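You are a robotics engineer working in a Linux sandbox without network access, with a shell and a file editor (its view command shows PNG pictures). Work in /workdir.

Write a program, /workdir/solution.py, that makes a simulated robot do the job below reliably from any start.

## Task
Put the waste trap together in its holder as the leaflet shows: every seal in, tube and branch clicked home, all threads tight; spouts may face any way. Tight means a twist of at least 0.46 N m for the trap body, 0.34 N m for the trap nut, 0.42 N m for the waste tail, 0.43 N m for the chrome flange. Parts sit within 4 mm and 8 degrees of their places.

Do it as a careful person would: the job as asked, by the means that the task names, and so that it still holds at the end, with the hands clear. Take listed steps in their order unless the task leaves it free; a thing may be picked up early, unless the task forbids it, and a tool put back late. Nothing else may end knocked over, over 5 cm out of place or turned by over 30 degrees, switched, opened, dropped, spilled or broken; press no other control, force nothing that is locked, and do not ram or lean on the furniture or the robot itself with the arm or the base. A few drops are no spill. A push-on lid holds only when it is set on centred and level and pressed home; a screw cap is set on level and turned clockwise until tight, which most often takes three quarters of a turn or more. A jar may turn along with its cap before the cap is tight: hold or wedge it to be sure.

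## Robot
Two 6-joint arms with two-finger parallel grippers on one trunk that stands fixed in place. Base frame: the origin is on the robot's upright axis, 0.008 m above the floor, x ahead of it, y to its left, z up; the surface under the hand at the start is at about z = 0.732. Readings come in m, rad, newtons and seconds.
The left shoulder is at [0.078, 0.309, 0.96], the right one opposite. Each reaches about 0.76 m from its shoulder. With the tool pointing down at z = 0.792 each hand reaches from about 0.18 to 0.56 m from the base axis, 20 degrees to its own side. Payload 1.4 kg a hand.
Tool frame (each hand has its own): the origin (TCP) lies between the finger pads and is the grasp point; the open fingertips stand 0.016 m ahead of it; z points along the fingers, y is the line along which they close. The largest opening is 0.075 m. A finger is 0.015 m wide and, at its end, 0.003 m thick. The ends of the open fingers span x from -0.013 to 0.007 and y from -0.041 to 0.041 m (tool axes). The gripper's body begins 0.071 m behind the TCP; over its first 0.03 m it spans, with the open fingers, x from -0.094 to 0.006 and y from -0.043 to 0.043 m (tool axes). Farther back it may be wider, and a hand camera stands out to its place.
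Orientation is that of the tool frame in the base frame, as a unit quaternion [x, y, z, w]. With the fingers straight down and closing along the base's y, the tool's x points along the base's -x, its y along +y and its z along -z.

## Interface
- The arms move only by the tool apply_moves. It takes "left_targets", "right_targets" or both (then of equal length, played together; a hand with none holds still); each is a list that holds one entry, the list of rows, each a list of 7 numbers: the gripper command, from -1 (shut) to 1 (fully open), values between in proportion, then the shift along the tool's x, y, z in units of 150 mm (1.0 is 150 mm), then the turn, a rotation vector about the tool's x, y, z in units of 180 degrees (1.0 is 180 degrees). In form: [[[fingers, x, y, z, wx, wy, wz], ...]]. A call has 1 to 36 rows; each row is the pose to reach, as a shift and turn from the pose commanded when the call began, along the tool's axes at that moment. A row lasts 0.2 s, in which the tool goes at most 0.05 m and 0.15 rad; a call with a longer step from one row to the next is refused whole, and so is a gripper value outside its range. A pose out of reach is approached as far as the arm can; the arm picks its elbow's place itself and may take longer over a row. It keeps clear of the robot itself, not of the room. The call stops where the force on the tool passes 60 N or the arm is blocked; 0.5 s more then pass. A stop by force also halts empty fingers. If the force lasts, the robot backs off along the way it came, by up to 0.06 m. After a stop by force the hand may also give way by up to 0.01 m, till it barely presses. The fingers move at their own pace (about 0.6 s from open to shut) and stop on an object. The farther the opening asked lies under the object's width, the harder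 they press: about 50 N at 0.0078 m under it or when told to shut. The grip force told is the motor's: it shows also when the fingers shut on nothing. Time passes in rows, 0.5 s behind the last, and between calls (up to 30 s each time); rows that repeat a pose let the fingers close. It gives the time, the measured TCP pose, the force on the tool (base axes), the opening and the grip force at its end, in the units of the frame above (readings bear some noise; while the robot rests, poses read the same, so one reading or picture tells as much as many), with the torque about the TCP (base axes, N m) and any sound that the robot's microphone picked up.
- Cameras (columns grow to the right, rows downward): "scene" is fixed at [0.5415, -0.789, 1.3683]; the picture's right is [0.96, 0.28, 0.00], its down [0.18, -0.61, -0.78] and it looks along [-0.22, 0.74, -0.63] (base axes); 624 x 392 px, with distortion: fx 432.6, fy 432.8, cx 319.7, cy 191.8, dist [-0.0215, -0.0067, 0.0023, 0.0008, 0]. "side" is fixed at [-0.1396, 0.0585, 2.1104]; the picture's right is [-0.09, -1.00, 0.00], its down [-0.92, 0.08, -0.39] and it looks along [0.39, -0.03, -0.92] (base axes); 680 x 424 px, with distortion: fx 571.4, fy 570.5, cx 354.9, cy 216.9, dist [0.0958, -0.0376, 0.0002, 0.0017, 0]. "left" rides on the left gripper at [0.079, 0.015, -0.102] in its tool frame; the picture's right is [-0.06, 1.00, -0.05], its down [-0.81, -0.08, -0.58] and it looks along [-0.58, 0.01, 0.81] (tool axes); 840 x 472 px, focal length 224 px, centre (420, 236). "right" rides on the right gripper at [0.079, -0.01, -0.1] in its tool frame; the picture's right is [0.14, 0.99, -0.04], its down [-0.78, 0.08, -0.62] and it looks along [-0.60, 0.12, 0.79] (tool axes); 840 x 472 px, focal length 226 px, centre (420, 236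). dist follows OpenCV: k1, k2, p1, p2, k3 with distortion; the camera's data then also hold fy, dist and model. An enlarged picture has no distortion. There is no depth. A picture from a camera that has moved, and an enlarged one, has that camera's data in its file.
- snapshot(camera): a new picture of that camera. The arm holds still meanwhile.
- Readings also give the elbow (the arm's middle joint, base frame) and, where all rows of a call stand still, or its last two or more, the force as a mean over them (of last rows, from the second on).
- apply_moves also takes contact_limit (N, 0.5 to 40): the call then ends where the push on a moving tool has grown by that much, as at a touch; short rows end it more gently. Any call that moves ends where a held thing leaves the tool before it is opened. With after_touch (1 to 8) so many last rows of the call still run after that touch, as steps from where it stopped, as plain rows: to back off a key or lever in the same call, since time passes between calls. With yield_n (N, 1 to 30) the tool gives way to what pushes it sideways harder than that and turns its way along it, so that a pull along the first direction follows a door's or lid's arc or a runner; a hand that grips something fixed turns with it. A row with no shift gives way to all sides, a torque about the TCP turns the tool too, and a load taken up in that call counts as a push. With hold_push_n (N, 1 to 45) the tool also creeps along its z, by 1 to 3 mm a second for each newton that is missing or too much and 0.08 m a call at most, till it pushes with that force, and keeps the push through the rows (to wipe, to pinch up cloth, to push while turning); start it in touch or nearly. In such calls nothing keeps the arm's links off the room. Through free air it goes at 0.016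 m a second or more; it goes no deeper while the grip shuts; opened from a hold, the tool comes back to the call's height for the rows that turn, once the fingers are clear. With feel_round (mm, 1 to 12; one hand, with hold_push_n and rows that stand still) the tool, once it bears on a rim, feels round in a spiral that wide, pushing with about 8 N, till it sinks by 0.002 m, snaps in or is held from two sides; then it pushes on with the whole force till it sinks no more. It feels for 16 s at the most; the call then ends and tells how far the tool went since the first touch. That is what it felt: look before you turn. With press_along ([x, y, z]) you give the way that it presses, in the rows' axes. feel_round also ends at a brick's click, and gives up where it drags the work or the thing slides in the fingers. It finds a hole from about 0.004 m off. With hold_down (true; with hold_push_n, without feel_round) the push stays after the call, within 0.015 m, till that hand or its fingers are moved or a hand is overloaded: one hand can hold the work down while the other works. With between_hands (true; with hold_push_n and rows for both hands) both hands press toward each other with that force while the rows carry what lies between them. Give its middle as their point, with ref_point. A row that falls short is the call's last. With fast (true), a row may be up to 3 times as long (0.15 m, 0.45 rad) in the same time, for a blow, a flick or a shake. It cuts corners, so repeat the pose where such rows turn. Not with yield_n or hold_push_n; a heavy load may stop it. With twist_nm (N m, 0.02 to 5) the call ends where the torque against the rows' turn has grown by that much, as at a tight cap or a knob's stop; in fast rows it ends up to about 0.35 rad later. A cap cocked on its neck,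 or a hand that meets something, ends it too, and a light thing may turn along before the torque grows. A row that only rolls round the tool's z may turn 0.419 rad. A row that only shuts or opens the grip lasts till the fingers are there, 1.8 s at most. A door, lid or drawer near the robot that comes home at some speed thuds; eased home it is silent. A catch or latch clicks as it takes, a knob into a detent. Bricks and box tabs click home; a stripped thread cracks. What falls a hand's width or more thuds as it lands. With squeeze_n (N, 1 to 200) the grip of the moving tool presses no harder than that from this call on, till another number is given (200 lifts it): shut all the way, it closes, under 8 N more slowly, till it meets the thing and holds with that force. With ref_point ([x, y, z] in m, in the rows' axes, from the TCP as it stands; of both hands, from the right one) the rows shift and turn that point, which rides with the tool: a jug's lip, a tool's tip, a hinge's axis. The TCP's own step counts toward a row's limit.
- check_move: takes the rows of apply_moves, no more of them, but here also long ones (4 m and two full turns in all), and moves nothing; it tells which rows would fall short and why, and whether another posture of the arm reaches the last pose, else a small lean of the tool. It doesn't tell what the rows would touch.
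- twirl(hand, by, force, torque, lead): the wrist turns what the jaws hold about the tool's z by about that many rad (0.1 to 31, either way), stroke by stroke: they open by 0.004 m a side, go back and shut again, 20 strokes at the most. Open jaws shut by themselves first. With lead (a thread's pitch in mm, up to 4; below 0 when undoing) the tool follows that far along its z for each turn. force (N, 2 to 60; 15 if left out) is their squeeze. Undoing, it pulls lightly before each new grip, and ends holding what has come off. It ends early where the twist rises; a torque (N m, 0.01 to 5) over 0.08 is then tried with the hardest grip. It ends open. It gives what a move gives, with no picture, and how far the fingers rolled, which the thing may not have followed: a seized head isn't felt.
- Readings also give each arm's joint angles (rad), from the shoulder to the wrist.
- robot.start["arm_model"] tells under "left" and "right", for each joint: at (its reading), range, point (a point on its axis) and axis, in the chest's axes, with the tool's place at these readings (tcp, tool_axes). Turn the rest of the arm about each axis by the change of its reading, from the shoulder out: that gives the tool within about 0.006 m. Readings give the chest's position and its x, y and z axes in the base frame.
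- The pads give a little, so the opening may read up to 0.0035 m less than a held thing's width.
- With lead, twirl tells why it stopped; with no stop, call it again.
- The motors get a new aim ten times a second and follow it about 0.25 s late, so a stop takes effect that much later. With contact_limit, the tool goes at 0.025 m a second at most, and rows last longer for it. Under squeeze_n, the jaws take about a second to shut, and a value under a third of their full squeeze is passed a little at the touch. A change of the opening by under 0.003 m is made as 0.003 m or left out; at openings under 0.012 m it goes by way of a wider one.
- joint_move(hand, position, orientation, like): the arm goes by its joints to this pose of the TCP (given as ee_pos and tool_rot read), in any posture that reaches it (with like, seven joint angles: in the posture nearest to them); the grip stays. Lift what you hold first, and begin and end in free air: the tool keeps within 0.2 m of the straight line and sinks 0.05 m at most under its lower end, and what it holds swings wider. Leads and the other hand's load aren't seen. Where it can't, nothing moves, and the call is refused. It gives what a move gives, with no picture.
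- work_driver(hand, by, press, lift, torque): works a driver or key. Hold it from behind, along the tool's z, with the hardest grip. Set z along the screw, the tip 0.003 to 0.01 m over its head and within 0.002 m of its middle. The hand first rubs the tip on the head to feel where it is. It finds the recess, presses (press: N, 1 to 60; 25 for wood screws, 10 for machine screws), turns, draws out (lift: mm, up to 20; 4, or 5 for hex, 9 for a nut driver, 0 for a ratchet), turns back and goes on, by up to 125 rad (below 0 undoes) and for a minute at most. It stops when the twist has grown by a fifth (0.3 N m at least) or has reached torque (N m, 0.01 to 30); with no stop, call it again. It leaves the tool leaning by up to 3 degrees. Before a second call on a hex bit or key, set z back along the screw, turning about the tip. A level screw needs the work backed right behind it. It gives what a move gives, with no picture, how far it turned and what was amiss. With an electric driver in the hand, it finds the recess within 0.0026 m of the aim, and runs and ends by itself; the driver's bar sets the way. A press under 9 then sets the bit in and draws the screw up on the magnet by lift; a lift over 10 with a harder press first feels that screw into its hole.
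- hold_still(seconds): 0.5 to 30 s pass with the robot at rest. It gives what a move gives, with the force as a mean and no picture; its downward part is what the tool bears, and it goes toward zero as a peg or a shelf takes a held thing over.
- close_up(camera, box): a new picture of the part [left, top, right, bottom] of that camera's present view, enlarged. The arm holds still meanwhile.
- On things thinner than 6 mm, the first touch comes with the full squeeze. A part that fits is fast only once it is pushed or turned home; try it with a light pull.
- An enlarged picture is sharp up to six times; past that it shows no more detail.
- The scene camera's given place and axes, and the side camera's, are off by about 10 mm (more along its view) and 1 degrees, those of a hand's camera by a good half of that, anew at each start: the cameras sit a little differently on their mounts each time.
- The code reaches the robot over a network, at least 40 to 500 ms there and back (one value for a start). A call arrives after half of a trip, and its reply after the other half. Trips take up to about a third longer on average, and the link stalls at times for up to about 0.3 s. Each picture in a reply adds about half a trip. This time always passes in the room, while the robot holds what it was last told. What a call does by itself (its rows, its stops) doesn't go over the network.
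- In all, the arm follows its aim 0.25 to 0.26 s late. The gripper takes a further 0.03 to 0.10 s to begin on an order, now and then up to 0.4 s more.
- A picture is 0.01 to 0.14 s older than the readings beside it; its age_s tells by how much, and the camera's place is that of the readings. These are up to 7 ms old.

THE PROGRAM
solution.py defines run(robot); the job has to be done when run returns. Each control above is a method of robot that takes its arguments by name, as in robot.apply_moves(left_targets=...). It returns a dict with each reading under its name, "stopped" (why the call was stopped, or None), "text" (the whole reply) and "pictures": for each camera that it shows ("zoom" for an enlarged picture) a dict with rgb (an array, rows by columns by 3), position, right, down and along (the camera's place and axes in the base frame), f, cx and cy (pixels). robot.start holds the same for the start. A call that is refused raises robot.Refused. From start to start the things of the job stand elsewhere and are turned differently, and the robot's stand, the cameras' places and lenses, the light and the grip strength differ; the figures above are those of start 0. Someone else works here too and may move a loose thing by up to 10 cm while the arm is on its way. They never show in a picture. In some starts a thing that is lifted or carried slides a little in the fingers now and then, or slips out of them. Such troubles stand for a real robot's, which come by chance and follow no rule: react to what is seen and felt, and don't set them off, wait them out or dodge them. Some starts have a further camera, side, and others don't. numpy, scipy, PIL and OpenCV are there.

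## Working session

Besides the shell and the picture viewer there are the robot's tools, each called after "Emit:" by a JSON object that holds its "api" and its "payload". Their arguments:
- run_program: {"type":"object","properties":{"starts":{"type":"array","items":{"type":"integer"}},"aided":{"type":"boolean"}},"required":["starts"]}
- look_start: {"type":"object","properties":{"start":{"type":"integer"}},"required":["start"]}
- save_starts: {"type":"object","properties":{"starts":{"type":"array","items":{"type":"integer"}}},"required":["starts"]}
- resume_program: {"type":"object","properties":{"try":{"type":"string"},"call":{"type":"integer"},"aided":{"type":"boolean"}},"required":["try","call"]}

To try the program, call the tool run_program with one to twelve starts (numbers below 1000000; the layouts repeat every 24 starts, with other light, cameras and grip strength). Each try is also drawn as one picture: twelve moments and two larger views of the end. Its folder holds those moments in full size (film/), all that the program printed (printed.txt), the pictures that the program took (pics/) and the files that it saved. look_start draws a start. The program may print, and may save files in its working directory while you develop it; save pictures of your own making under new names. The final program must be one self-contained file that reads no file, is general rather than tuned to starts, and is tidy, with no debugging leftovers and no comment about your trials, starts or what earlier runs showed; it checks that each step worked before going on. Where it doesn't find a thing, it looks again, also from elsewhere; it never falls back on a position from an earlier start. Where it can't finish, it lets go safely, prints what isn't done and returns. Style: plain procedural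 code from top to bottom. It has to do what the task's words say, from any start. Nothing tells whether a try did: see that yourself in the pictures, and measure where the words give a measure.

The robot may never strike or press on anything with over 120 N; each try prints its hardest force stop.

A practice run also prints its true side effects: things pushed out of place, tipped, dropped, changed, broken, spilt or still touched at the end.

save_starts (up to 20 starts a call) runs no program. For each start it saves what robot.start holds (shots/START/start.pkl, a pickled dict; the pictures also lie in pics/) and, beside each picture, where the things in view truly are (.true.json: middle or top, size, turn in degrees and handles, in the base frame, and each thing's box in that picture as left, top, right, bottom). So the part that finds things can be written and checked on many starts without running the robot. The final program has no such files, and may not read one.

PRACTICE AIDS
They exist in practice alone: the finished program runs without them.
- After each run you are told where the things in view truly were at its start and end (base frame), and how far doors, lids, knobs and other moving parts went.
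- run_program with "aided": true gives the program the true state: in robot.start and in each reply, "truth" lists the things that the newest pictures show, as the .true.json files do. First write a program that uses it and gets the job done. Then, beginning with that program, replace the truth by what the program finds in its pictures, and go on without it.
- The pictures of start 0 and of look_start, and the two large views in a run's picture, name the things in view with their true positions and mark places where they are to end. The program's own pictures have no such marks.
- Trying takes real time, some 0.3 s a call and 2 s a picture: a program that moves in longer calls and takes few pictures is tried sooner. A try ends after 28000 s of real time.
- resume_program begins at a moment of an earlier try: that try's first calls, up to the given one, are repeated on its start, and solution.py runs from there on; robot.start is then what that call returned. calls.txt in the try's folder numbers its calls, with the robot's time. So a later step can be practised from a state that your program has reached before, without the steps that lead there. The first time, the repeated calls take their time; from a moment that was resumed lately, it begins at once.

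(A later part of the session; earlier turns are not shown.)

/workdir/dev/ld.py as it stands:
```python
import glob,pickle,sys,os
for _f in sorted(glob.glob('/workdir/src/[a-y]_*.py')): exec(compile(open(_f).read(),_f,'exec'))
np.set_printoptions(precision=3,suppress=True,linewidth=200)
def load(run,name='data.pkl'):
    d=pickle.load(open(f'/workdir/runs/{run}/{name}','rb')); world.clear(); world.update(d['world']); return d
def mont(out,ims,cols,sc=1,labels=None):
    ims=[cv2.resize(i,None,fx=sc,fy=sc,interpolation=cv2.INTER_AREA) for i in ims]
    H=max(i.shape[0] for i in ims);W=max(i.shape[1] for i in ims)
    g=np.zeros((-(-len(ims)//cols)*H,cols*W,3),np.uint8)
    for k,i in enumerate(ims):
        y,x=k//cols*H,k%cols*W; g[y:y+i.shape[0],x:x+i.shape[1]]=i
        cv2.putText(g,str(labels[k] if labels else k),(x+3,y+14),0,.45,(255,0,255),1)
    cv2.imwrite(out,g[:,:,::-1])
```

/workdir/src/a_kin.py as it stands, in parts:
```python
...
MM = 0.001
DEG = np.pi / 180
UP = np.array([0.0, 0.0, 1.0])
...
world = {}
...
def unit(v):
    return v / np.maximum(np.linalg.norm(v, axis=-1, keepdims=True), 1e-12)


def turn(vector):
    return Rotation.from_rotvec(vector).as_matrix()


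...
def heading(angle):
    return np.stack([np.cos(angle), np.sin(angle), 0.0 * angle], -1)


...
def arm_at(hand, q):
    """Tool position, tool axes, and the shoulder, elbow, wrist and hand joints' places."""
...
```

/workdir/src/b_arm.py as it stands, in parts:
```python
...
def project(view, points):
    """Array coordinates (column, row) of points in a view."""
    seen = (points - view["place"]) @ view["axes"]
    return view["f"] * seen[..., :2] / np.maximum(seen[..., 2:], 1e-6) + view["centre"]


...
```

View /workdir/dev/a.png

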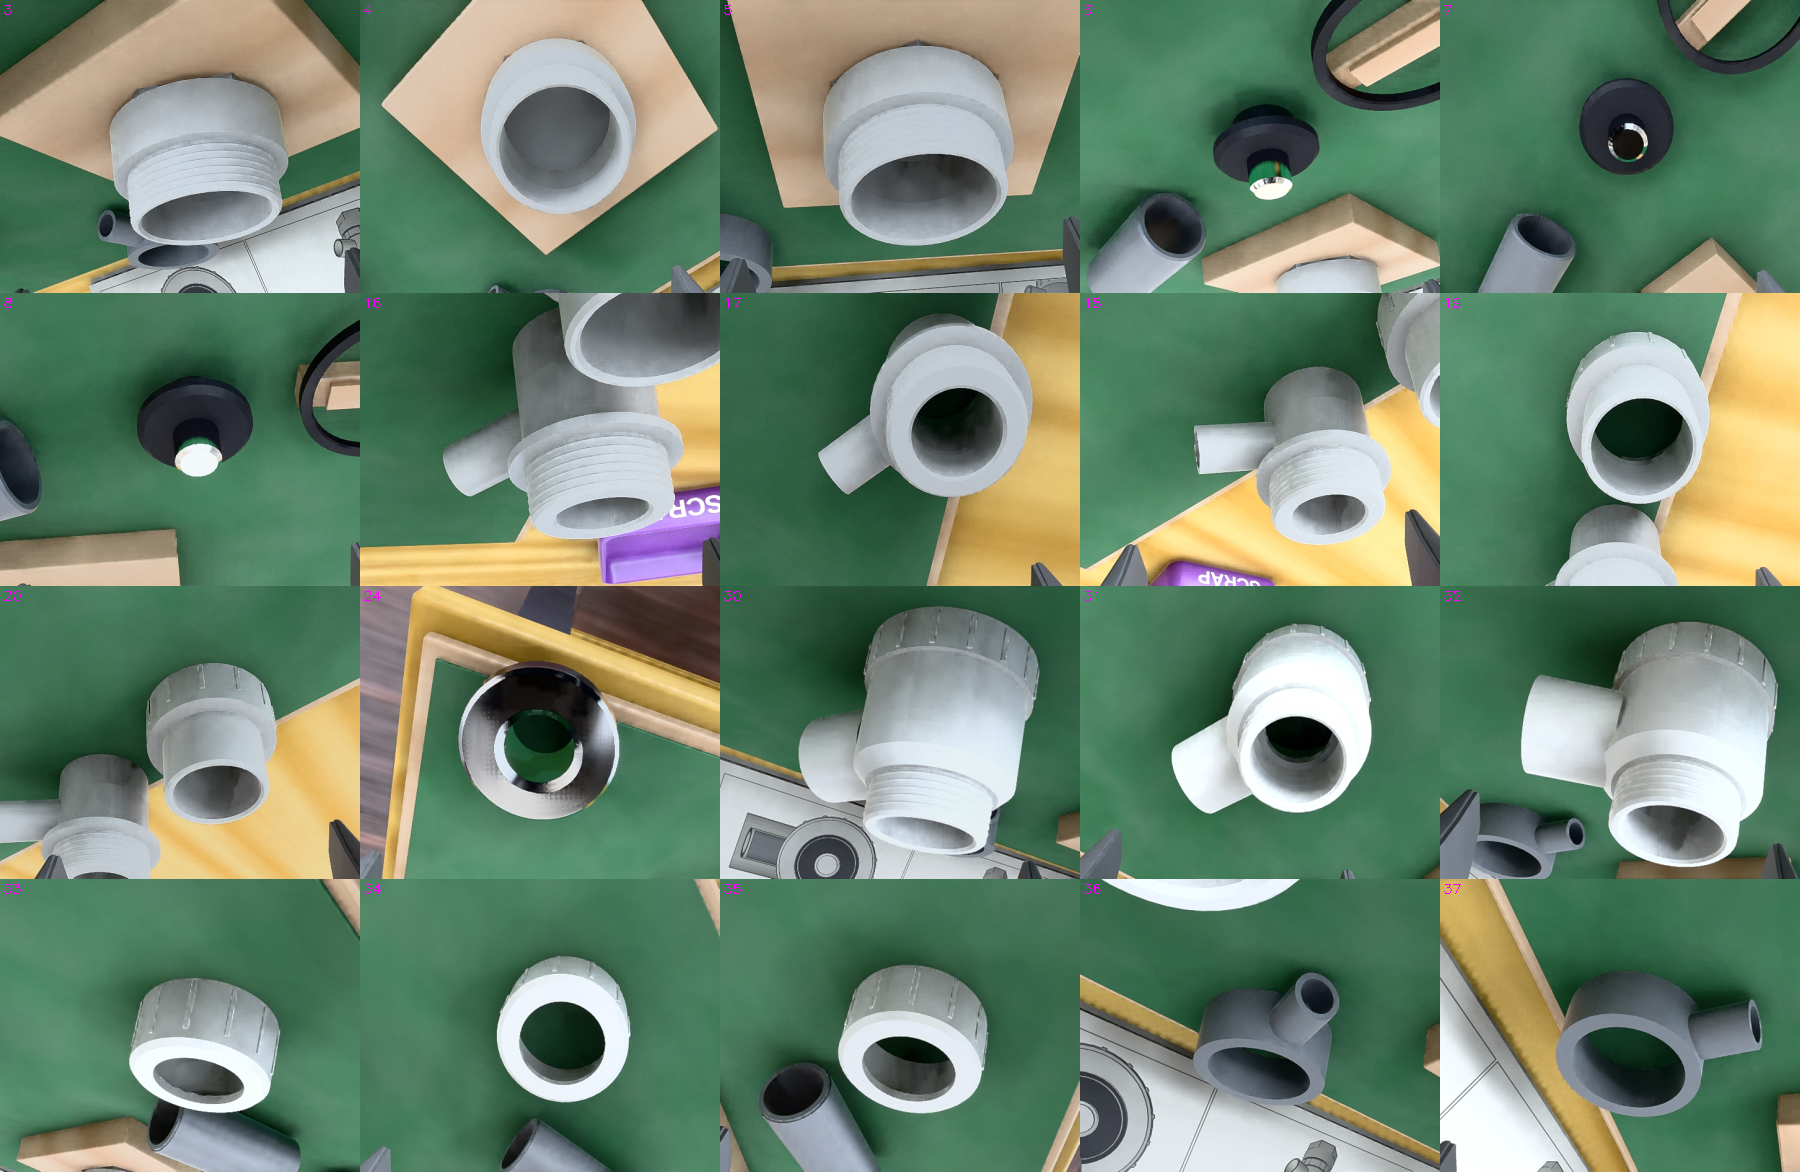

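```bash
cd /workdir/dev && python3 - <<'E'
exec(open('ld.py').read())
ims=[]
for run in('007_start16','007_start0'):
  d=load(run); print(world['left']['fit'],'\n',world['right']['fit'], world['left']['mount'][0],world['right']['mount'][0])
  for v in d['close']:
    if v['name']!='fingers' or .01<v['gap']<.06: continue
    im=v['rgb'].copy(); p,R,_=arm_at(v['hand'],v['q'])
    for s in(-1,1):
        y=s*v['gap']/2
        P=np.array([[.007,y,-.03],[.007,y,.016],[-.001,y,.016],[-.04,y,-.025]])
        cv2.polylines(im,[np.int32(project(v,p+P@R.T))],False,(255,0,0),1)
    ims.append(im)
mont('a.png',ims,2,.8)
E
```

```text
[ 0.383  0.883 -0.784  1.614  1.503  1.236  0.715 -0.354 -3.955  0.07  -0.599  0.179  0.279  0.919  1.717] 
 [  0.595   0.299  -0.554  -0.456   0.082   0.432  11.879   9.234 -12.626  -0.013   0.116  -0.591   0.246   1.776   2.262] [ 0.081  0.01  -0.101] [ 0.076 -0.008 -0.099]
[-0.107  0.15  -0.703 -1.528  0.613 -1.331  5.036  5.25  -6.029 -0.25  -0.224 -0.472  0.462  1.107  1.438] 
 [-1.074  1.085 -1.02  -0.231  1.518 -0.252  1.237 -0.491 -8.684  0.365 -0.367 -0.004 -0.364  1.265  2.226] [ 0.079  0.014 -0.103] [ 0.079 -0.009 -0.099]
```

View /workdir/dev/a.png

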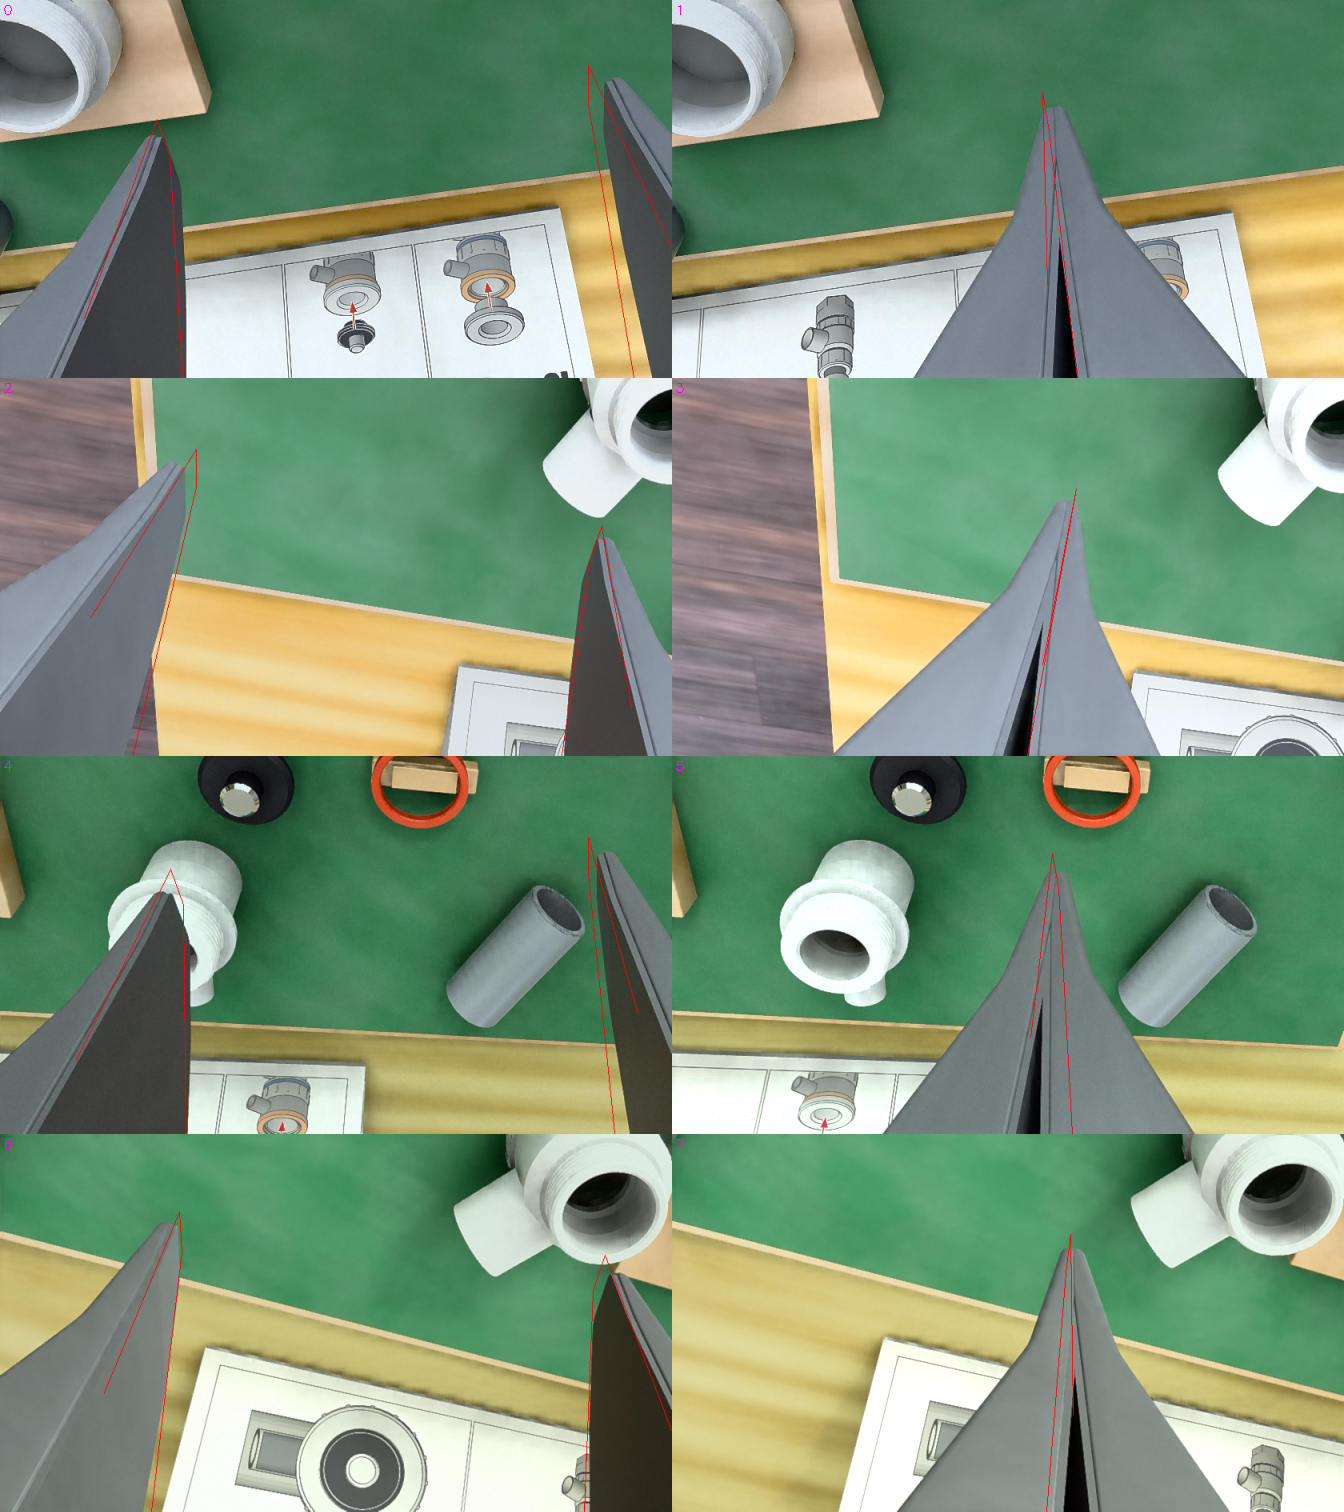

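```bash
cd /workdir && cat > src/d_shape.py <<'E'


# ---------------------------------------------------------------- the parts

def ring(inner, outer, height):
    return [(inner, 0), (outer, 0), (outer, height), (inner, height)]


# Half sections of the parts, (radius, height) in mm.
SECTIONS = {
    "trap cup": [(0, 0), (29.5, 0), (29.5, 37), (25.3, 37), (25.3, 52), (22, 52), (22, 3), (0, 3)],
    "black cup seal": ring(25.7, 29.5, 4),
    "trap body": [(25.5, 0), (29.3, 0), (29.3, 15), (27.5, 15), (27.5, 48), (22, 51), (20, 51), (20, 65), (16.5, 65),
                  (16.5, 30)],
    "dip tube": ring(13.5, 16, 70),
    "red pipe seal": ring(16.5, 20, 5),
    "yellow slip ring": ring(16.5, 20, 4),
    "trap nut": [(20.5, 0), (25.3, 0), (25.3, 22), (23.3, 24), (16.7, 24), (16.7, 21), (20.5, 21)],
    "hose branch": [(16.5, 0), (20.5, 0), (20.5, 39), (25.5, 39), (25.5, 42), (20, 42), (20, 56), (13, 56), (13, 20)],
    "blue washer": ring(20.7, 25.5, 4),
    "waste tail": [(20.5, 0), (25.3, 0), (25.3, 18), (18.5, 18), (18.5, 42), (15.5, 42), (15.5, 14)],
    "overflow collar": ring(19.2, 25.5, 20),
    "orange sink seal": ring(19.5, 27, 6),
    "chrome flange": [(12, 0), (15, 0), (15, 22), (29, 22), (29, 26.5), (27.5, 28), (14.5, 28), (12, 25.5)],
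    "basin stopper": [(0, 0), (12, 0), (12, 9), (19, 9), (19, 12), (7, 16), (7, 26.5), (5.5, 28), (0, 28)],
}
E
cat > src/e_fit.py <<'E'


def section(name):
    return np.array(SECTIONS[name], float) * MM


def height_of(name):
    return section(name)[:, 1].max()


def radius_of(name):
    return section(name)[:, 0].max()


def solid(name, foot, axis=UP):
    return dict(name=name, foot=np.array(foot, float), axis=np.array(axis, float))


def middle_of(part):
    return part["foot"] + part["axis"] * height_of(part["name"]) / 2


def across_axes(axis):
    first = unit(np.cross(axis, [0.6, 0.8, 0.0] if abs(axis[2]) > 0.5 else UP))
    return first, np.cross(axis, first)


def box_around(part, margin):
    first, second = across_axes(part["axis"])
    angles = np.arange(8)[:, None] * np.pi / 4
    rim = (radius_of(part["name"]) + margin) * (np.cos(angles) * first + np.sin(angles) * second)
    return part["foot"] + np.r_[rim - margin * part["axis"], rim + (height_of(part["name"]) + margin) * part["axis"]]


# ---------------------------------------------------------------- fitting a part's edges to a picture

def inside_part(part, points):
    filled = world.setdefault("filled", {})
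    if part["name"] not in filled:
        corners = np.int32(np.round(section(part["name"]) / (0.1 * MM)))
        filled[part["name"]] = cv2.erode(cv2.fillPoly(np.zeros((800, 400), np.uint8), [corners + 2], 1), np.ones((5, 5))) > 0
    offset = points - part["foot"]
    height = offset @ part["axis"]
    radius = np.sqrt(np.maximum((offset ** 2).sum(-1) - height ** 2, 0))
    return filled[part["name"]][np.clip(height * 1e4 + 2.5, 0, 799).astype(int), np.clip(radius * 1e4 + 2.5, 5, 399).astype(int)]


def behind_hand(view, points):
    position, axes, _ = arm_at(view["hand"], view["q"])
    start = (points - position) @ axes
    way = (view["place"] - position) @ axes - start
    half = view["gap"] / 2
    pieces = [[(0, -side, 0, -half), (0, side, 0.35, half + 0.009), (1, 0, 0, 0.008), (0, 0, 1, 0.017), (-1, 0, 1, 0.019)]
              for side in (-1, 1)]
    pieces.append([(0, 0, 1, -0.055), (1, 0, 0, 0.014), (0, 1, 0, 0.07), (0, -1, 0, 0.07), (-1, 0, 0, 0.1)])
    hidden = np.zeros(len(points), bool)
    for planes in map(np.array, pieces):
        slope = way @ planes[:, :3].T
        meet = (planes[:, 3] - start @ planes[:, :3].T) / np.where(np.abs(slope) < 1e-9, 1e-9, slope)
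        hidden |= np.where(slope < 0, meet, 0).max(1) < np.where(slope >= 0, meet, 1).min(1)
    return hidden


def in_picture(view, points, border=3):
    pixels = project(view, points)
    return ((pixels > border) & (pixels < np.array(view["rgb"].shape[1::-1]) - 1 - border)).all(-1)


def visible_edges(part, view, others=(), spacing=1.5 * MM):
    """Points on the part's rims and flanks that the view can show, and the edges' directions there."""
    corners, axis = section(part["name"]), part["axis"]
    eye = view["place"] - part["foot"]
    toward = unit(eye - (eye @ axis) * axis)
    sideways, points, directions = np.cross(axis, toward), [], []
    for (radius, height), (next_radius, next_height) in zip(corners, np.roll(corners, -1, axis=0)):
        if radius > 0:
            angles = np.linspace(0, 2 * np.pi, int(2 * np.pi * radius / spacing), endpoint=False)[:, None]
            points.append(height * axis + radius * (np.cos(angles) * toward + np.sin(angles) * sideways))
            directions.append(np.cos(angles) * sideways - np.sin(angles) * toward)
        if radius == next_radius > 0 and next_height - height > 2.5 * MM and eye @ toward > 1.5 * radius:
            heights = np.arange(height + spacing / 4, next_height, spacing / 2)[:, None]
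            cos = radius / (eye @ toward)
            for side in (-1, 1):
                points.append(heights * axis + radius * (cos * toward + side * np.sqrt(1 - cos ** 2) * sideways))
                directions.append(axis + 0 * heights)
    points, directions = part["foot"] + np.concatenate(points), np.concatenate(directions)
    keep = in_picture(view, points) & ~behind_hand(view, points)
    points, directions = points[keep], directions[keep]
    lengths = np.r_[np.arange(0.5, 12, 0.7), np.arange(12, 90, 1.5)][:, None, None] * MM
    sight = points + lengths * unit(view["place"] - points)
    keep = ~np.any([inside_part(thing, sight).any(0) for thing in (part, *others)], axis=0)
    return points[keep], directions[keep]


def edge_normals(view, points, directions):
    along = unit(project(view, points + 0.1 * MM * directions) - project(view, points))
    return along[:, ::-1] * [1, -1]


def edge_tensor(rgb, blur):
    """Products of the colour gradients, (xx, xy, yy) per pixel, in units of the picture's grain."""
    smooth = cv2.GaussianBlur(np.float32(rgb), (0, 0), blur)
    dx, dy = cv2.Scharr(smooth, -1, 1, 0) / 32, cv2.Scharr(smooth, -1, 0, 1) / 32
    tensor = np.stack([(dx * dx).sum(-1), (dx * dy).sum(-1), (dy * dy).sum(-1)], -1)
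    return tensor / (4 * np.median(tensor[..., 0] + tensor[..., 2]) + 2.0)


def edge_strength(tensor, normals):
    x, y = normals[..., 0], normals[..., 1]
    across = tensor[..., 0] * x * x + 2 * tensor[..., 1] * x * y + tensor[..., 2] * y * y
    along = tensor[..., 0] + tensor[..., 2] - across
    return np.maximum(np.sqrt(np.maximum(across, 0)) - 1.5 * np.sqrt(np.maximum(along, 0)), 0)


def nearest_edges(view, pixels, normals, reach):
    """For each point, how many pixels along its normal the likeliest edge lies, and how clear that is."""
    if "tensor" not in view:
        view["tensor"] = edge_tensor(view["rgb"], 0.9)
    steps = np.arange(-np.ceil(reach) - 1, np.ceil(reach) + 1.5, 0.5)
    spots = np.float32(pixels[:, None] + steps[:, None] * normals[:, None])
    strength = edge_strength(cv2.remap(view["tensor"], spots, None, cv2.INTER_LINEAR), normals[:, None])
    before, here, after = strength[:, :-2], strength[:, 1:-1], strength[:, 2:]
    clear = np.where((here >= before) & (here > after), here / (here + 2), 0)
    rows, best = np.arange(len(pixels)), (clear * np.exp(-0.7 * (steps[1:-1] / reach) ** 2)).argmax(1)
    before, here, after = before[rows, best], here[rows, best], after[rows, best]
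    return steps[1:-1][best] + 0.25 * np.clip((after - before) / np.maximum(2 * here - before - after, 1e-6), -1, 1), clear[rows, best]


def pixels_per_metre(view, point):
    return view["f"] / ((point - view["place"]) @ view["axes"][:, 2])


def moved(part, shift, rotation=np.zeros(3), pivot=None):
    pivot, matrix = middle_of(part) if pivot is None else pivot, turn(rotation)
    return dict(part, foot=pivot + shift + matrix @ (part["foot"] - pivot), axis=matrix @ part["axis"])


def rough_shift(parts, view, others, sideways, depth):
    """The shift of a group of parts, within the limits across and along the view, that best covers the picture's edges."""
    centre = middle_of(parts[-1])
    shrink = min(1.0, 2000 / pixels_per_metre(view, centre))
    small = cv2.resize(view["rgb"], None, fx=shrink, fy=shrink, interpolation=cv2.INTER_AREA)
    tensor, reach = edge_tensor(small, 0.8), int(sideways * shrink * pixels_per_metre(view, centre)) + 1
    maps = []
    for angle in np.arange(12) * np.pi / 12:
        strength = edge_strength(tensor, np.array([np.cos(angle), np.sin(angle)]))
        strength = np.float32(strength / (strength + 2))
        maps.append(np.pad(cv2.GaussianBlur(strength, (0, 0), 0.8) - cv2.GaussianBlur(strength, (0, 0), 5), reach + 40))
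    points, directions = group_edges(parts, view, others, 2 * MM)
    normals = edge_normals(view, points, directions)
    bins = np.round(np.arctan2(normals[:, 1], normals[:, 0]) * 12 / np.pi).astype(int) % 12
    offsets = np.arange(-reach, reach + 1)
    likely = 1 - 0.2 * (offsets[:, None] ** 2 + offsets ** 2) / reach ** 2
    line, best = unit(centre - view["place"]), (-np.inf, np.zeros(3))
    for farther in np.linspace(-depth, depth, 2 * int(depth / (0.012 * np.linalg.norm(centre - view["place"]))) + 3):
        pixels = np.round((project(view, points + farther * line) + 0.5) * shrink - 0.5).astype(int) + 40
        total = np.zeros_like(likely)
        for (column, row), direction in zip(np.clip(pixels, 0, np.array(small.shape[1::-1]) + 79), bins):
            total += maps[direction][row:row + len(offsets), column:column + len(offsets)]
        total *= likely * (1 - 0.1 * (farther / depth) ** 2)
        row, column = np.unravel_index(total.argmax(), total.shape)
        if total.max() > best[0]:
            there = centre + farther * line
            across = view["axes"][:, :2] @ offsets[[column, row]] / (shrink * pixels_per_metre(view, there))
            best = (total.max(), farther * line + across)
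    return best[1]


def group_edges(parts, view, others, spacing=1.5 * MM):
    edges = [visible_edges(part, view, [p for p in (*parts, *others) if p is not part], spacing) for part in parts]
    return np.concatenate([e[0] for e in edges]), np.concatenate([e[1] for e in edges])


def refine(parts, views, others=(), shift_spread=5 * MM, tilt_spread=0.5 * DEG, reaches=(1.5, 1.0, 0.7, 0.5, 0.4)):
    """Move a rigid group of parts onto the edges in the views. Returns it and the share of its edges that were found."""
    spread, total = np.r_[np.broadcast_to(shift_spread, 3), [tilt_spread] * 3], np.zeros(6)
    for reach in reaches:
        pivot, slopes, misses, weights = middle_of(parts[-1]), [], [], []
        for view in views:
            points, directions = group_edges(parts, view, others)
            if len(points) < 10:
                continue
            scale = pixels_per_metre(view, pivot)
            pixels, normals = project(view, points), edge_normals(view, points, directions)
            miss, clear = nearest_edges(view, pixels, normals, max(reach * MM * scale, 1.0 + reach))
            slope = np.transpose([((project(view, points + 1e-5 * e) - pixels) * normals).sum(1) * 1e5 for e in np.eye(3)])
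            blur = max(0.35 * reach * MM * scale, 0.5)
            slopes.append(np.c_[slope, np.cross(points - pivot, slope)] / blur)
            misses.append(miss / blur)
            weights.append(clear)
        if not slopes:
            return parts, 0.0
        slopes, misses, weights, step = np.concatenate(slopes), np.concatenate(misses), np.concatenate(weights), np.zeros(6)
        for _ in range(4):
            weighted = slopes * (0.3 * weights / (1 + (misses - slopes @ step) ** 2) ** 2)[:, None]
            step = np.linalg.solve(weighted.T @ slopes + np.diag(spread ** -2.0), weighted.T @ misses - total / spread ** 2)
        total += step
        parts = [moved(part, step[:3], step[3:], pivot) for part in parts]
    return parts, float(np.mean(np.minimum(2 * weights, 1) * (np.abs(misses - slopes @ step) < 1.5)))


def measure(parts, view, others=(), sideways=8 * MM, depth=8 * MM, tilt_spread=0.5 * DEG):
    """Find a rigid group of parts near where it is expected in a view."""
    shift = rough_shift(parts, view, others, sideways, depth)
    return refine([moved(part, shift) for part in parts], [view], others, tilt_spread=tilt_spread)
E
cat >> dev/ld.py <<'E'
def draw(view,parts,others=(),im=None,col=(255,0,0),rad=1):
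    im=view['rgb'].copy() if im is None else im
    P,_=group_edges(parts,view,others)
    for u in project(view,P): cv2.circle(im,(int(round(u[0]*16)),int(round(u[1]*16))),rad*16 if rad else 6,col,-1,cv2.LINE_AA,4)
    return im
def tsolid(t): return solid(t['name'],[*t['centre'][:2],t['foot_top_z'][0]])
E
cd dev && cat > f1.py <<'E'
exec(open('ld.py').read())
import time
out=[]
for run in('007_start16','007_start0'):
  d=load(run)
  for i,v in enumerate(d['close']):
    if v['name'] in('fingers','dip tube'): continue
    p=tsolid(d['truth'][v['name']]); t=time.time()
    (g,),q=measure([p],v,sideways=12*MM,depth=12*MM,tilt_spread=2*DEG)
    out.append((run,i,v['name'],g,q,draw(v,[g])))
    if run=='007_start0': print(v['hand'][0],v['name'][:12],np.round((g['foot']-p['foot'])*1000,1),np.round(g['axis'][:2]/DEG,1),'%.2f'%q,end=' | ')
pickle.dump([o[:5] for o in out],open('fits.pkl','wb'))
sel=[o for o in out if o[0]=='007_start16' and o[1] in(3,5,8,18,20,24,30,32,33,36,13,25)]
mont('a.png',[o[5][:,170:670] for o in sel],4,.9,['%s %.2f'%(o[2],o[4]) for o in sel])
E
time python3 f1.py
```

```text
l hose branch [-6.9  2.4 -2.1] [-1.6  1.1] 0.51 | l hose branch [-8.1  1.7 -0.9] [-1.4 -0.4] 0.62 | l black cup se [4.9 0.2 0.4] [0.3 0.2] 0.70 | l black cup se [6.8 1.2 0.5] [0.4 0.7] 0.76 | l black cup se [ 4.7 -0.5  0.7] [0.5 0.1] 0.63 | l basin stoppe [ 6.4  1.2 -0.2] [0.2 0.2] 0.50 | l basin stoppe [ 6.2 -0.6 -0.2] [0.6 0.6] 0.67 | l basin stoppe [ 5.5 -0.8 -0.1] [-0.4  0.5] 0.48 | l red pipe sea [ 5.6  1.7 -0.9] [0.3 0.2] 0.70 | l red pipe sea [5.6 1.8 0. ] [0.3 0.2] 0.79 | l red pipe sea [ 4.5 -0.5 -0.3] [ 0.2 -0.1] 0.70 | l orange sink  [4.7 1.3 0.3] [0.5 0.1] 0.66 | l orange sink  [5.4 0.2 1.2] [0.7 0.1] 0.65 | l orange sink  [ 3.9 -0.8  1. ] [ 0.5 -0.1] 0.68 | l waste tail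 [3.  2.  0.3] [ 1.4 -0.6] 0.48 | l waste tail [4.3 2.  3.6] [-1.2 -0.4] 0.47 | l waste tail [ 4.5 -1.4  0.7] [-1.8 -0.2] 0.44 | r overflow col [-5.   6.3 -2.8] [0.6 0. ] 0.66 | r overflow col [-3.6  6.2 -0.9] [ 0.3 -0.1] 0.62 | r overflow col [-3.7  3.8 -1. ] [ 0.3 -0.3] 0.55 | r blue washer [-1.6 -1.8 -1.3] [0.6 0.1] 0.60 | r blue washer [ 0.8 -2.6 -0.2] [ 0.4 -0.1] 0.64 | r blue washer [ 0.3 -3.7  0.1] [ 0.5 -0.4] 0.60 | r yellow slip  [ 1.3 -0.6  1.6] [ 0.5 -0.2] 0.75 | r yellow slip  [ 0.9 -1.9  1.5] [ 0.6 -0.7] 0.71 | r trap nut [1.6 0.3 2.3] [ 0.5 -0.3] 0.53 | r trap nut [ 2.5 -2.1  2. ] [ 0.7 -0.7] 0.63 | r trap body [-5.6  6.2 -1.8] [-0.7 -1. ] 0.47 | r trap body [-5.   6.7  0.5] [-0.5 -0.3] 0.46 | r trap body [-3.1  5.1 -0.5] [-0.4 -0.5] 0.29 | r chrome flang [ 1.5 -0.4 -0.6] [ 0.7 -0.1] 0.52 | r chrome flang [3.6 0.5 0.7] [-0.8 -0.5] 0.38 | r chrome flang [ 4.  -0.6  0.5] [ 0.7 -0.7] 0.57 | r trap cup [ 2.3 -1.9 -2.7] [0.7 0.1] 0.55 | r trap cup [ 5.3 -3.5 -1.6] [ 0.6 -0.1] 0.66 | 
real	0m6.270s
user	0m5.986s
sys	0m0.383s
```

View /workdir/dev/a.png

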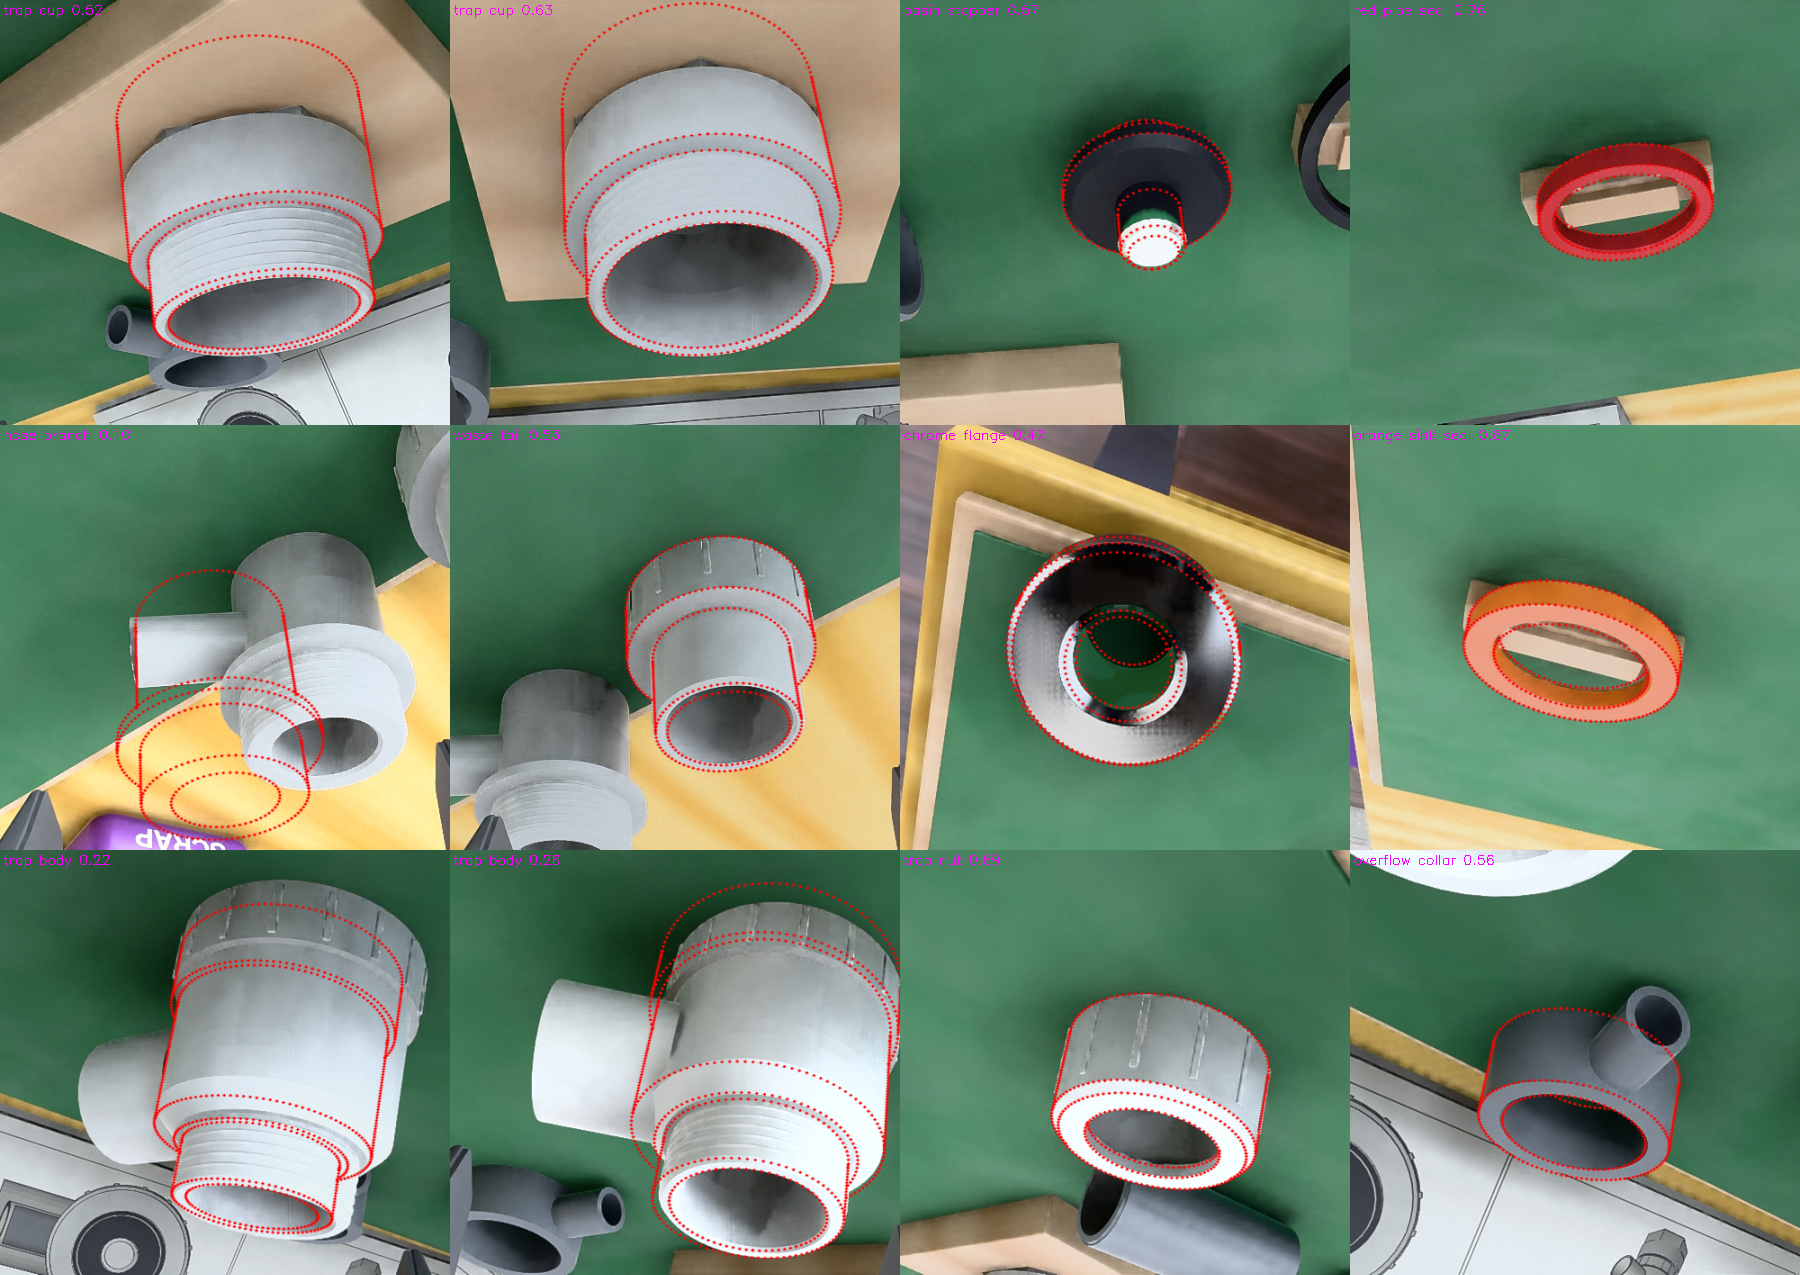

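```bash
cd /workdir/dev && python3 - <<'E'
s=open('ld.py').read()
s=s.replace("def tsolid(t): return solid(t['name'],[*t['centre'][:2],t['foot_top_z'][0]])","""def tsolid(t):
    c=np.array([*t['centre'][:2],t['foot_top_z'][0]])
    if t['name'] in('trap body','hose branch','overflow collar'): c=c-heading(t['yaw']*DEG)*(t['size'][0]-t['size'][1])/2
    return solid(t['name'],c)""")
open('ld.py','w').write(s)
E
cat > prof.py <<'E'
# joint fit of section dimensions: equal radii / heights are tied
def fit_sections(names,items,fixed_r={},iters=(1.5,1.2,1.0,.7,.5,.4,.4),rs=1.,tilt=1.):
    """items: list of [view, parts(list, rigid), others]"""
    base={n:np.array(SECTIONS[n],float) for n in names}; var=[]
    for n in names:
        b=base[n]
        var+=[(n,0,v) for v in sorted(set(b[:,0])) if v>0]+[(n,1,v) for v in sorted(set(b[:,1])) if 0<v<b[:,1].max()]
    x=np.zeros(len(var)); sp=np.array([.02 if (n,v) in fixed_r and k==0 else rs for n,k,v in var])
    def setx(x):
        for n in names:
            b=base[n].copy()
            for (m,k,v),dx in zip(var,x):
                if m==n: b[base[n][:,k]==v,k]+=dx
            SECTIONS[n]=[tuple(r) for r in b]
        world.pop('filled',None)
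    for reach in iters:
        H=np.diag(sp**-2.); g=-x/sp**2; Q=[]
        for it in items:
            view,parts,others=it; world[view['hand']]=view.get('w',world.get(view['hand']))
            parts,q=refine(parts,[view],others,tilt_spread=tilt*DEG,reaches=(reach,reach)); it[1]=parts; Q.append(q)
            A=[];B=[];r=[];w=[]
            for p in parts:
                P,Dr=visible_edges(p,view,[o for o in(*parts,*others) if o is not p])
                if len(P)<5: continue
                sc=pixels_per_metre(view,middle_of(p)); px=project(view,P); nr=edge_normals(view,P,Dr)
                miss,clear=nearest_edges(view,px,nr,max(reach*MM*sc,1.5)); bl=max(.35*reach*MM*sc,.5)
                S=np.transpose([((project(view,P+1e-5*e)-px)*nr).sum(1)*1e5 for e in np.eye(3)])
                o=P-p['foot']; hh=o@p['axis']; rad=o-hh[:,None]*p['axis']; rr=np.linalg.norm(rad,axis=1); rim=np.abs(Dr@p['axis'])<.5
                Bm=np.zeros((len(P),len(var)))
                for j,((n,k,v),dx) in enumerate(zip(var,x)):
                    if n!=p['name']: continue
                    if k==0: Bm[:,j]=(np.abs(rr/MM-v-dx)<1e-4)*(S*unit(rad)).sum(1)*MM
                    else: Bm[:,j]=(np.abs(hh/MM-v-dx)<1e-4)*rim*(S@p['axis'])*MM
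                A.append(np.c_[S,np.cross(P-middle_of(parts[-1]),S)]/bl);B.append(Bm/bl);r.append(miss/bl);w.append(.3*clear/(1+(miss/bl)**2))
            if not A: continue
            A,B,r,w=map(np.concatenate,(A,B,r,w))
            Haa=A.T@(A*w[:,None])+np.diag(np.r_[[5*MM]*3,[tilt*DEG]*3]**-2.); Hab=A.T@(B*w[:,None]); K=np.linalg.solve(Haa,Hab)
            H+=B.T@(B*w[:,None])-Hab.T@K; g+=B.T@(w*r)-K.T@(A.T@(w*r))
        x=x+np.linalg.solve(H,g); setx(x)
    sd=np.sqrt(np.diag(np.linalg.inv(H)))
    for n in names: print('  ',n,' '.join('%s%.1f>%.2f(%.2f)'%('rz'[k],v,v+dx,s) for (m,k,v),dx,s in zip(var,x,sd) if m==n))
    print('     q',np.round(Q,2))
E
cat > f2.py <<'E'
exec(open('ld.py').read()); exec(open('prof.py').read())
SECTIONS['trap cup']=[(0,17),(29.5,17),(29.5,38),(25.3,38),(25.3,52),(22,52),(22,20),(0,20)]
SECTIONS['trap body']=[(25.5, 0), (29.3, 0), (29.3, 15), (27.5, 16), (27.5, 48), (22.5, 52), (20, 52), (20, 65), (16.5, 65),(16.5, 30)]
SECTIONS['basin stopper']=[(0, 0), (12, 0), (12, 8), (19, 8), (19, 12), (7, 15), (7, 26), (5.5, 27.5), (0, 27.5)]
SECTIONS['chrome flange']=[(12, 0), (15, 0), (15, 22), (29, 22), (29, 26.5), (27.5, 28), (15.2, 28), (12, 25.5)]
V={}
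for run in('007_start16','007_start0'):
  d=load(run)
  for v in d['close']:
    if v['name'] in('fingers','dip tube'): continue
    p=tsolid(d['truth'][v['name']]); g,q=measure([p],v,sideways=12*MM,depth=10*MM,tilt_spread=.3*DEG)
    V.setdefault(v['name'],[]).append([v,g,[]])
ims=[]
for n,items in V.items():
    fit_sections([n],items,fixed_r={(n,max(r for r,z in SECTIONS[n]))},tilt=.2)
    if 'seal' in n or 'ring' in n or 'washer' in n: continue
    ims+=[draw(items[k][0],items[k][1],rad=0)[:,190:650] for k in((0,2) if n!='chrome flange' else (1,3))]
mont('a.png',ims,4,1)
E
python3 f2.py
```

```text
   trap cup r22.0>21.81(0.03) r25.3>25.19(0.03) r29.5>29.50(0.02) z17.0>17.30(0.07) z20.0>19.13(0.15) z38.0>37.59(0.06)
     q [0.46 0.64 0.71 0.56 0.66]
   basin stopper r5.5>5.90(0.04) r7.0>7.54(0.02) r12.0>11.32(0.09) r19.0>19.00(0.02) z8.0>9.80(0.08) z12.0>12.78(0.06) z15.0>14.91(0.08) z26.0>25.88(0.07)
     q [0.84 0.91 0.9  0.79 0.9  0.89]
   black cup seal r25.7>25.92(0.03) r29.5>29.50(0.02)
     q [0.67 0.84 0.81 0.71 0.81]
   blue washer r20.7>21.24(0.03) r25.5>25.50(0.02)
     q [0.78 0.76 0.81 0.76 0.8 ]
   red pipe seal r16.5>16.64(0.03) r20.0>20.00(0.02)
     q [0.81 0.8  0.79 0.76 0.78 0.75]
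   hose branch r13.0>13.32(0.03) r16.5>16.74(0.14) r20.0>20.70(0.03) r20.5>20.59(0.03) r25.5>25.53(0.02) z20.0>19.85(0.68) z39.0>37.88(0.05) z42.0>40.98(0.04)
     q [0.6  0.73 0.66 0.69 0.82]
   waste tail r15.5>16.20(0.03) r18.5>19.37(0.02) r20.5>21.43(0.09) r25.3>25.32(0.02) z14.0>14.82(0.12) z18.0>18.97(0.05)
     q [0.86 0.79 0.57 0.84 0.72]
   chrome flange r12.0>12.85(0.03) r15.0>15.32(0.09) r15.2>15.99(0.03) r27.5>27.40(0.03) r29.0>29.00(0.02) z22.0>19.99(0.06) z25.5>24.83(0.05) z26.5>26.46(0.04)
     q [0.8  0.78 0.78 0.86]
   orange sink seal r19.5>20.15(0.02) r27.0>27.00(0.02)
     q [0.7  0.81 0.73 0.69 0.79 0.74]
   yellow slip ring r16.5>16.46(0.03) r20.0>20.00(0.02)
     q [0.78 0.67 0.75 0.71]
   trap body r16.5>16.34(0.03) r20.0>20.63(0.02) r22.5>22.52(0.03) r25.5>26.35(0.12) r27.5>27.58(0.02) r29.3>29.35(0.02) z15.0>14.47(0.05) z16.0>14.72(0.05) z30.0>29.00(0.19) z48.0>45.86(0.04) z52.0>51.00(0.04)
     q [0.65 0.69 0.66 0.61 0.68 0.63]
   trap nut r16.7>16.40(0.02) r20.5>21.23(0.06) r23.3>23.30(0.03) r25.3>25.32(0.02) z21.0>20.67(0.05) z22.0>22.01(0.03)
     q [0.85 0.82 0.83 0.78 0.87]
   overflow collar r19.2>19.95(0.02) r25.5>25.50(0.02)
     q [0.81 0.78 0.91 0.88 0.79]
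```

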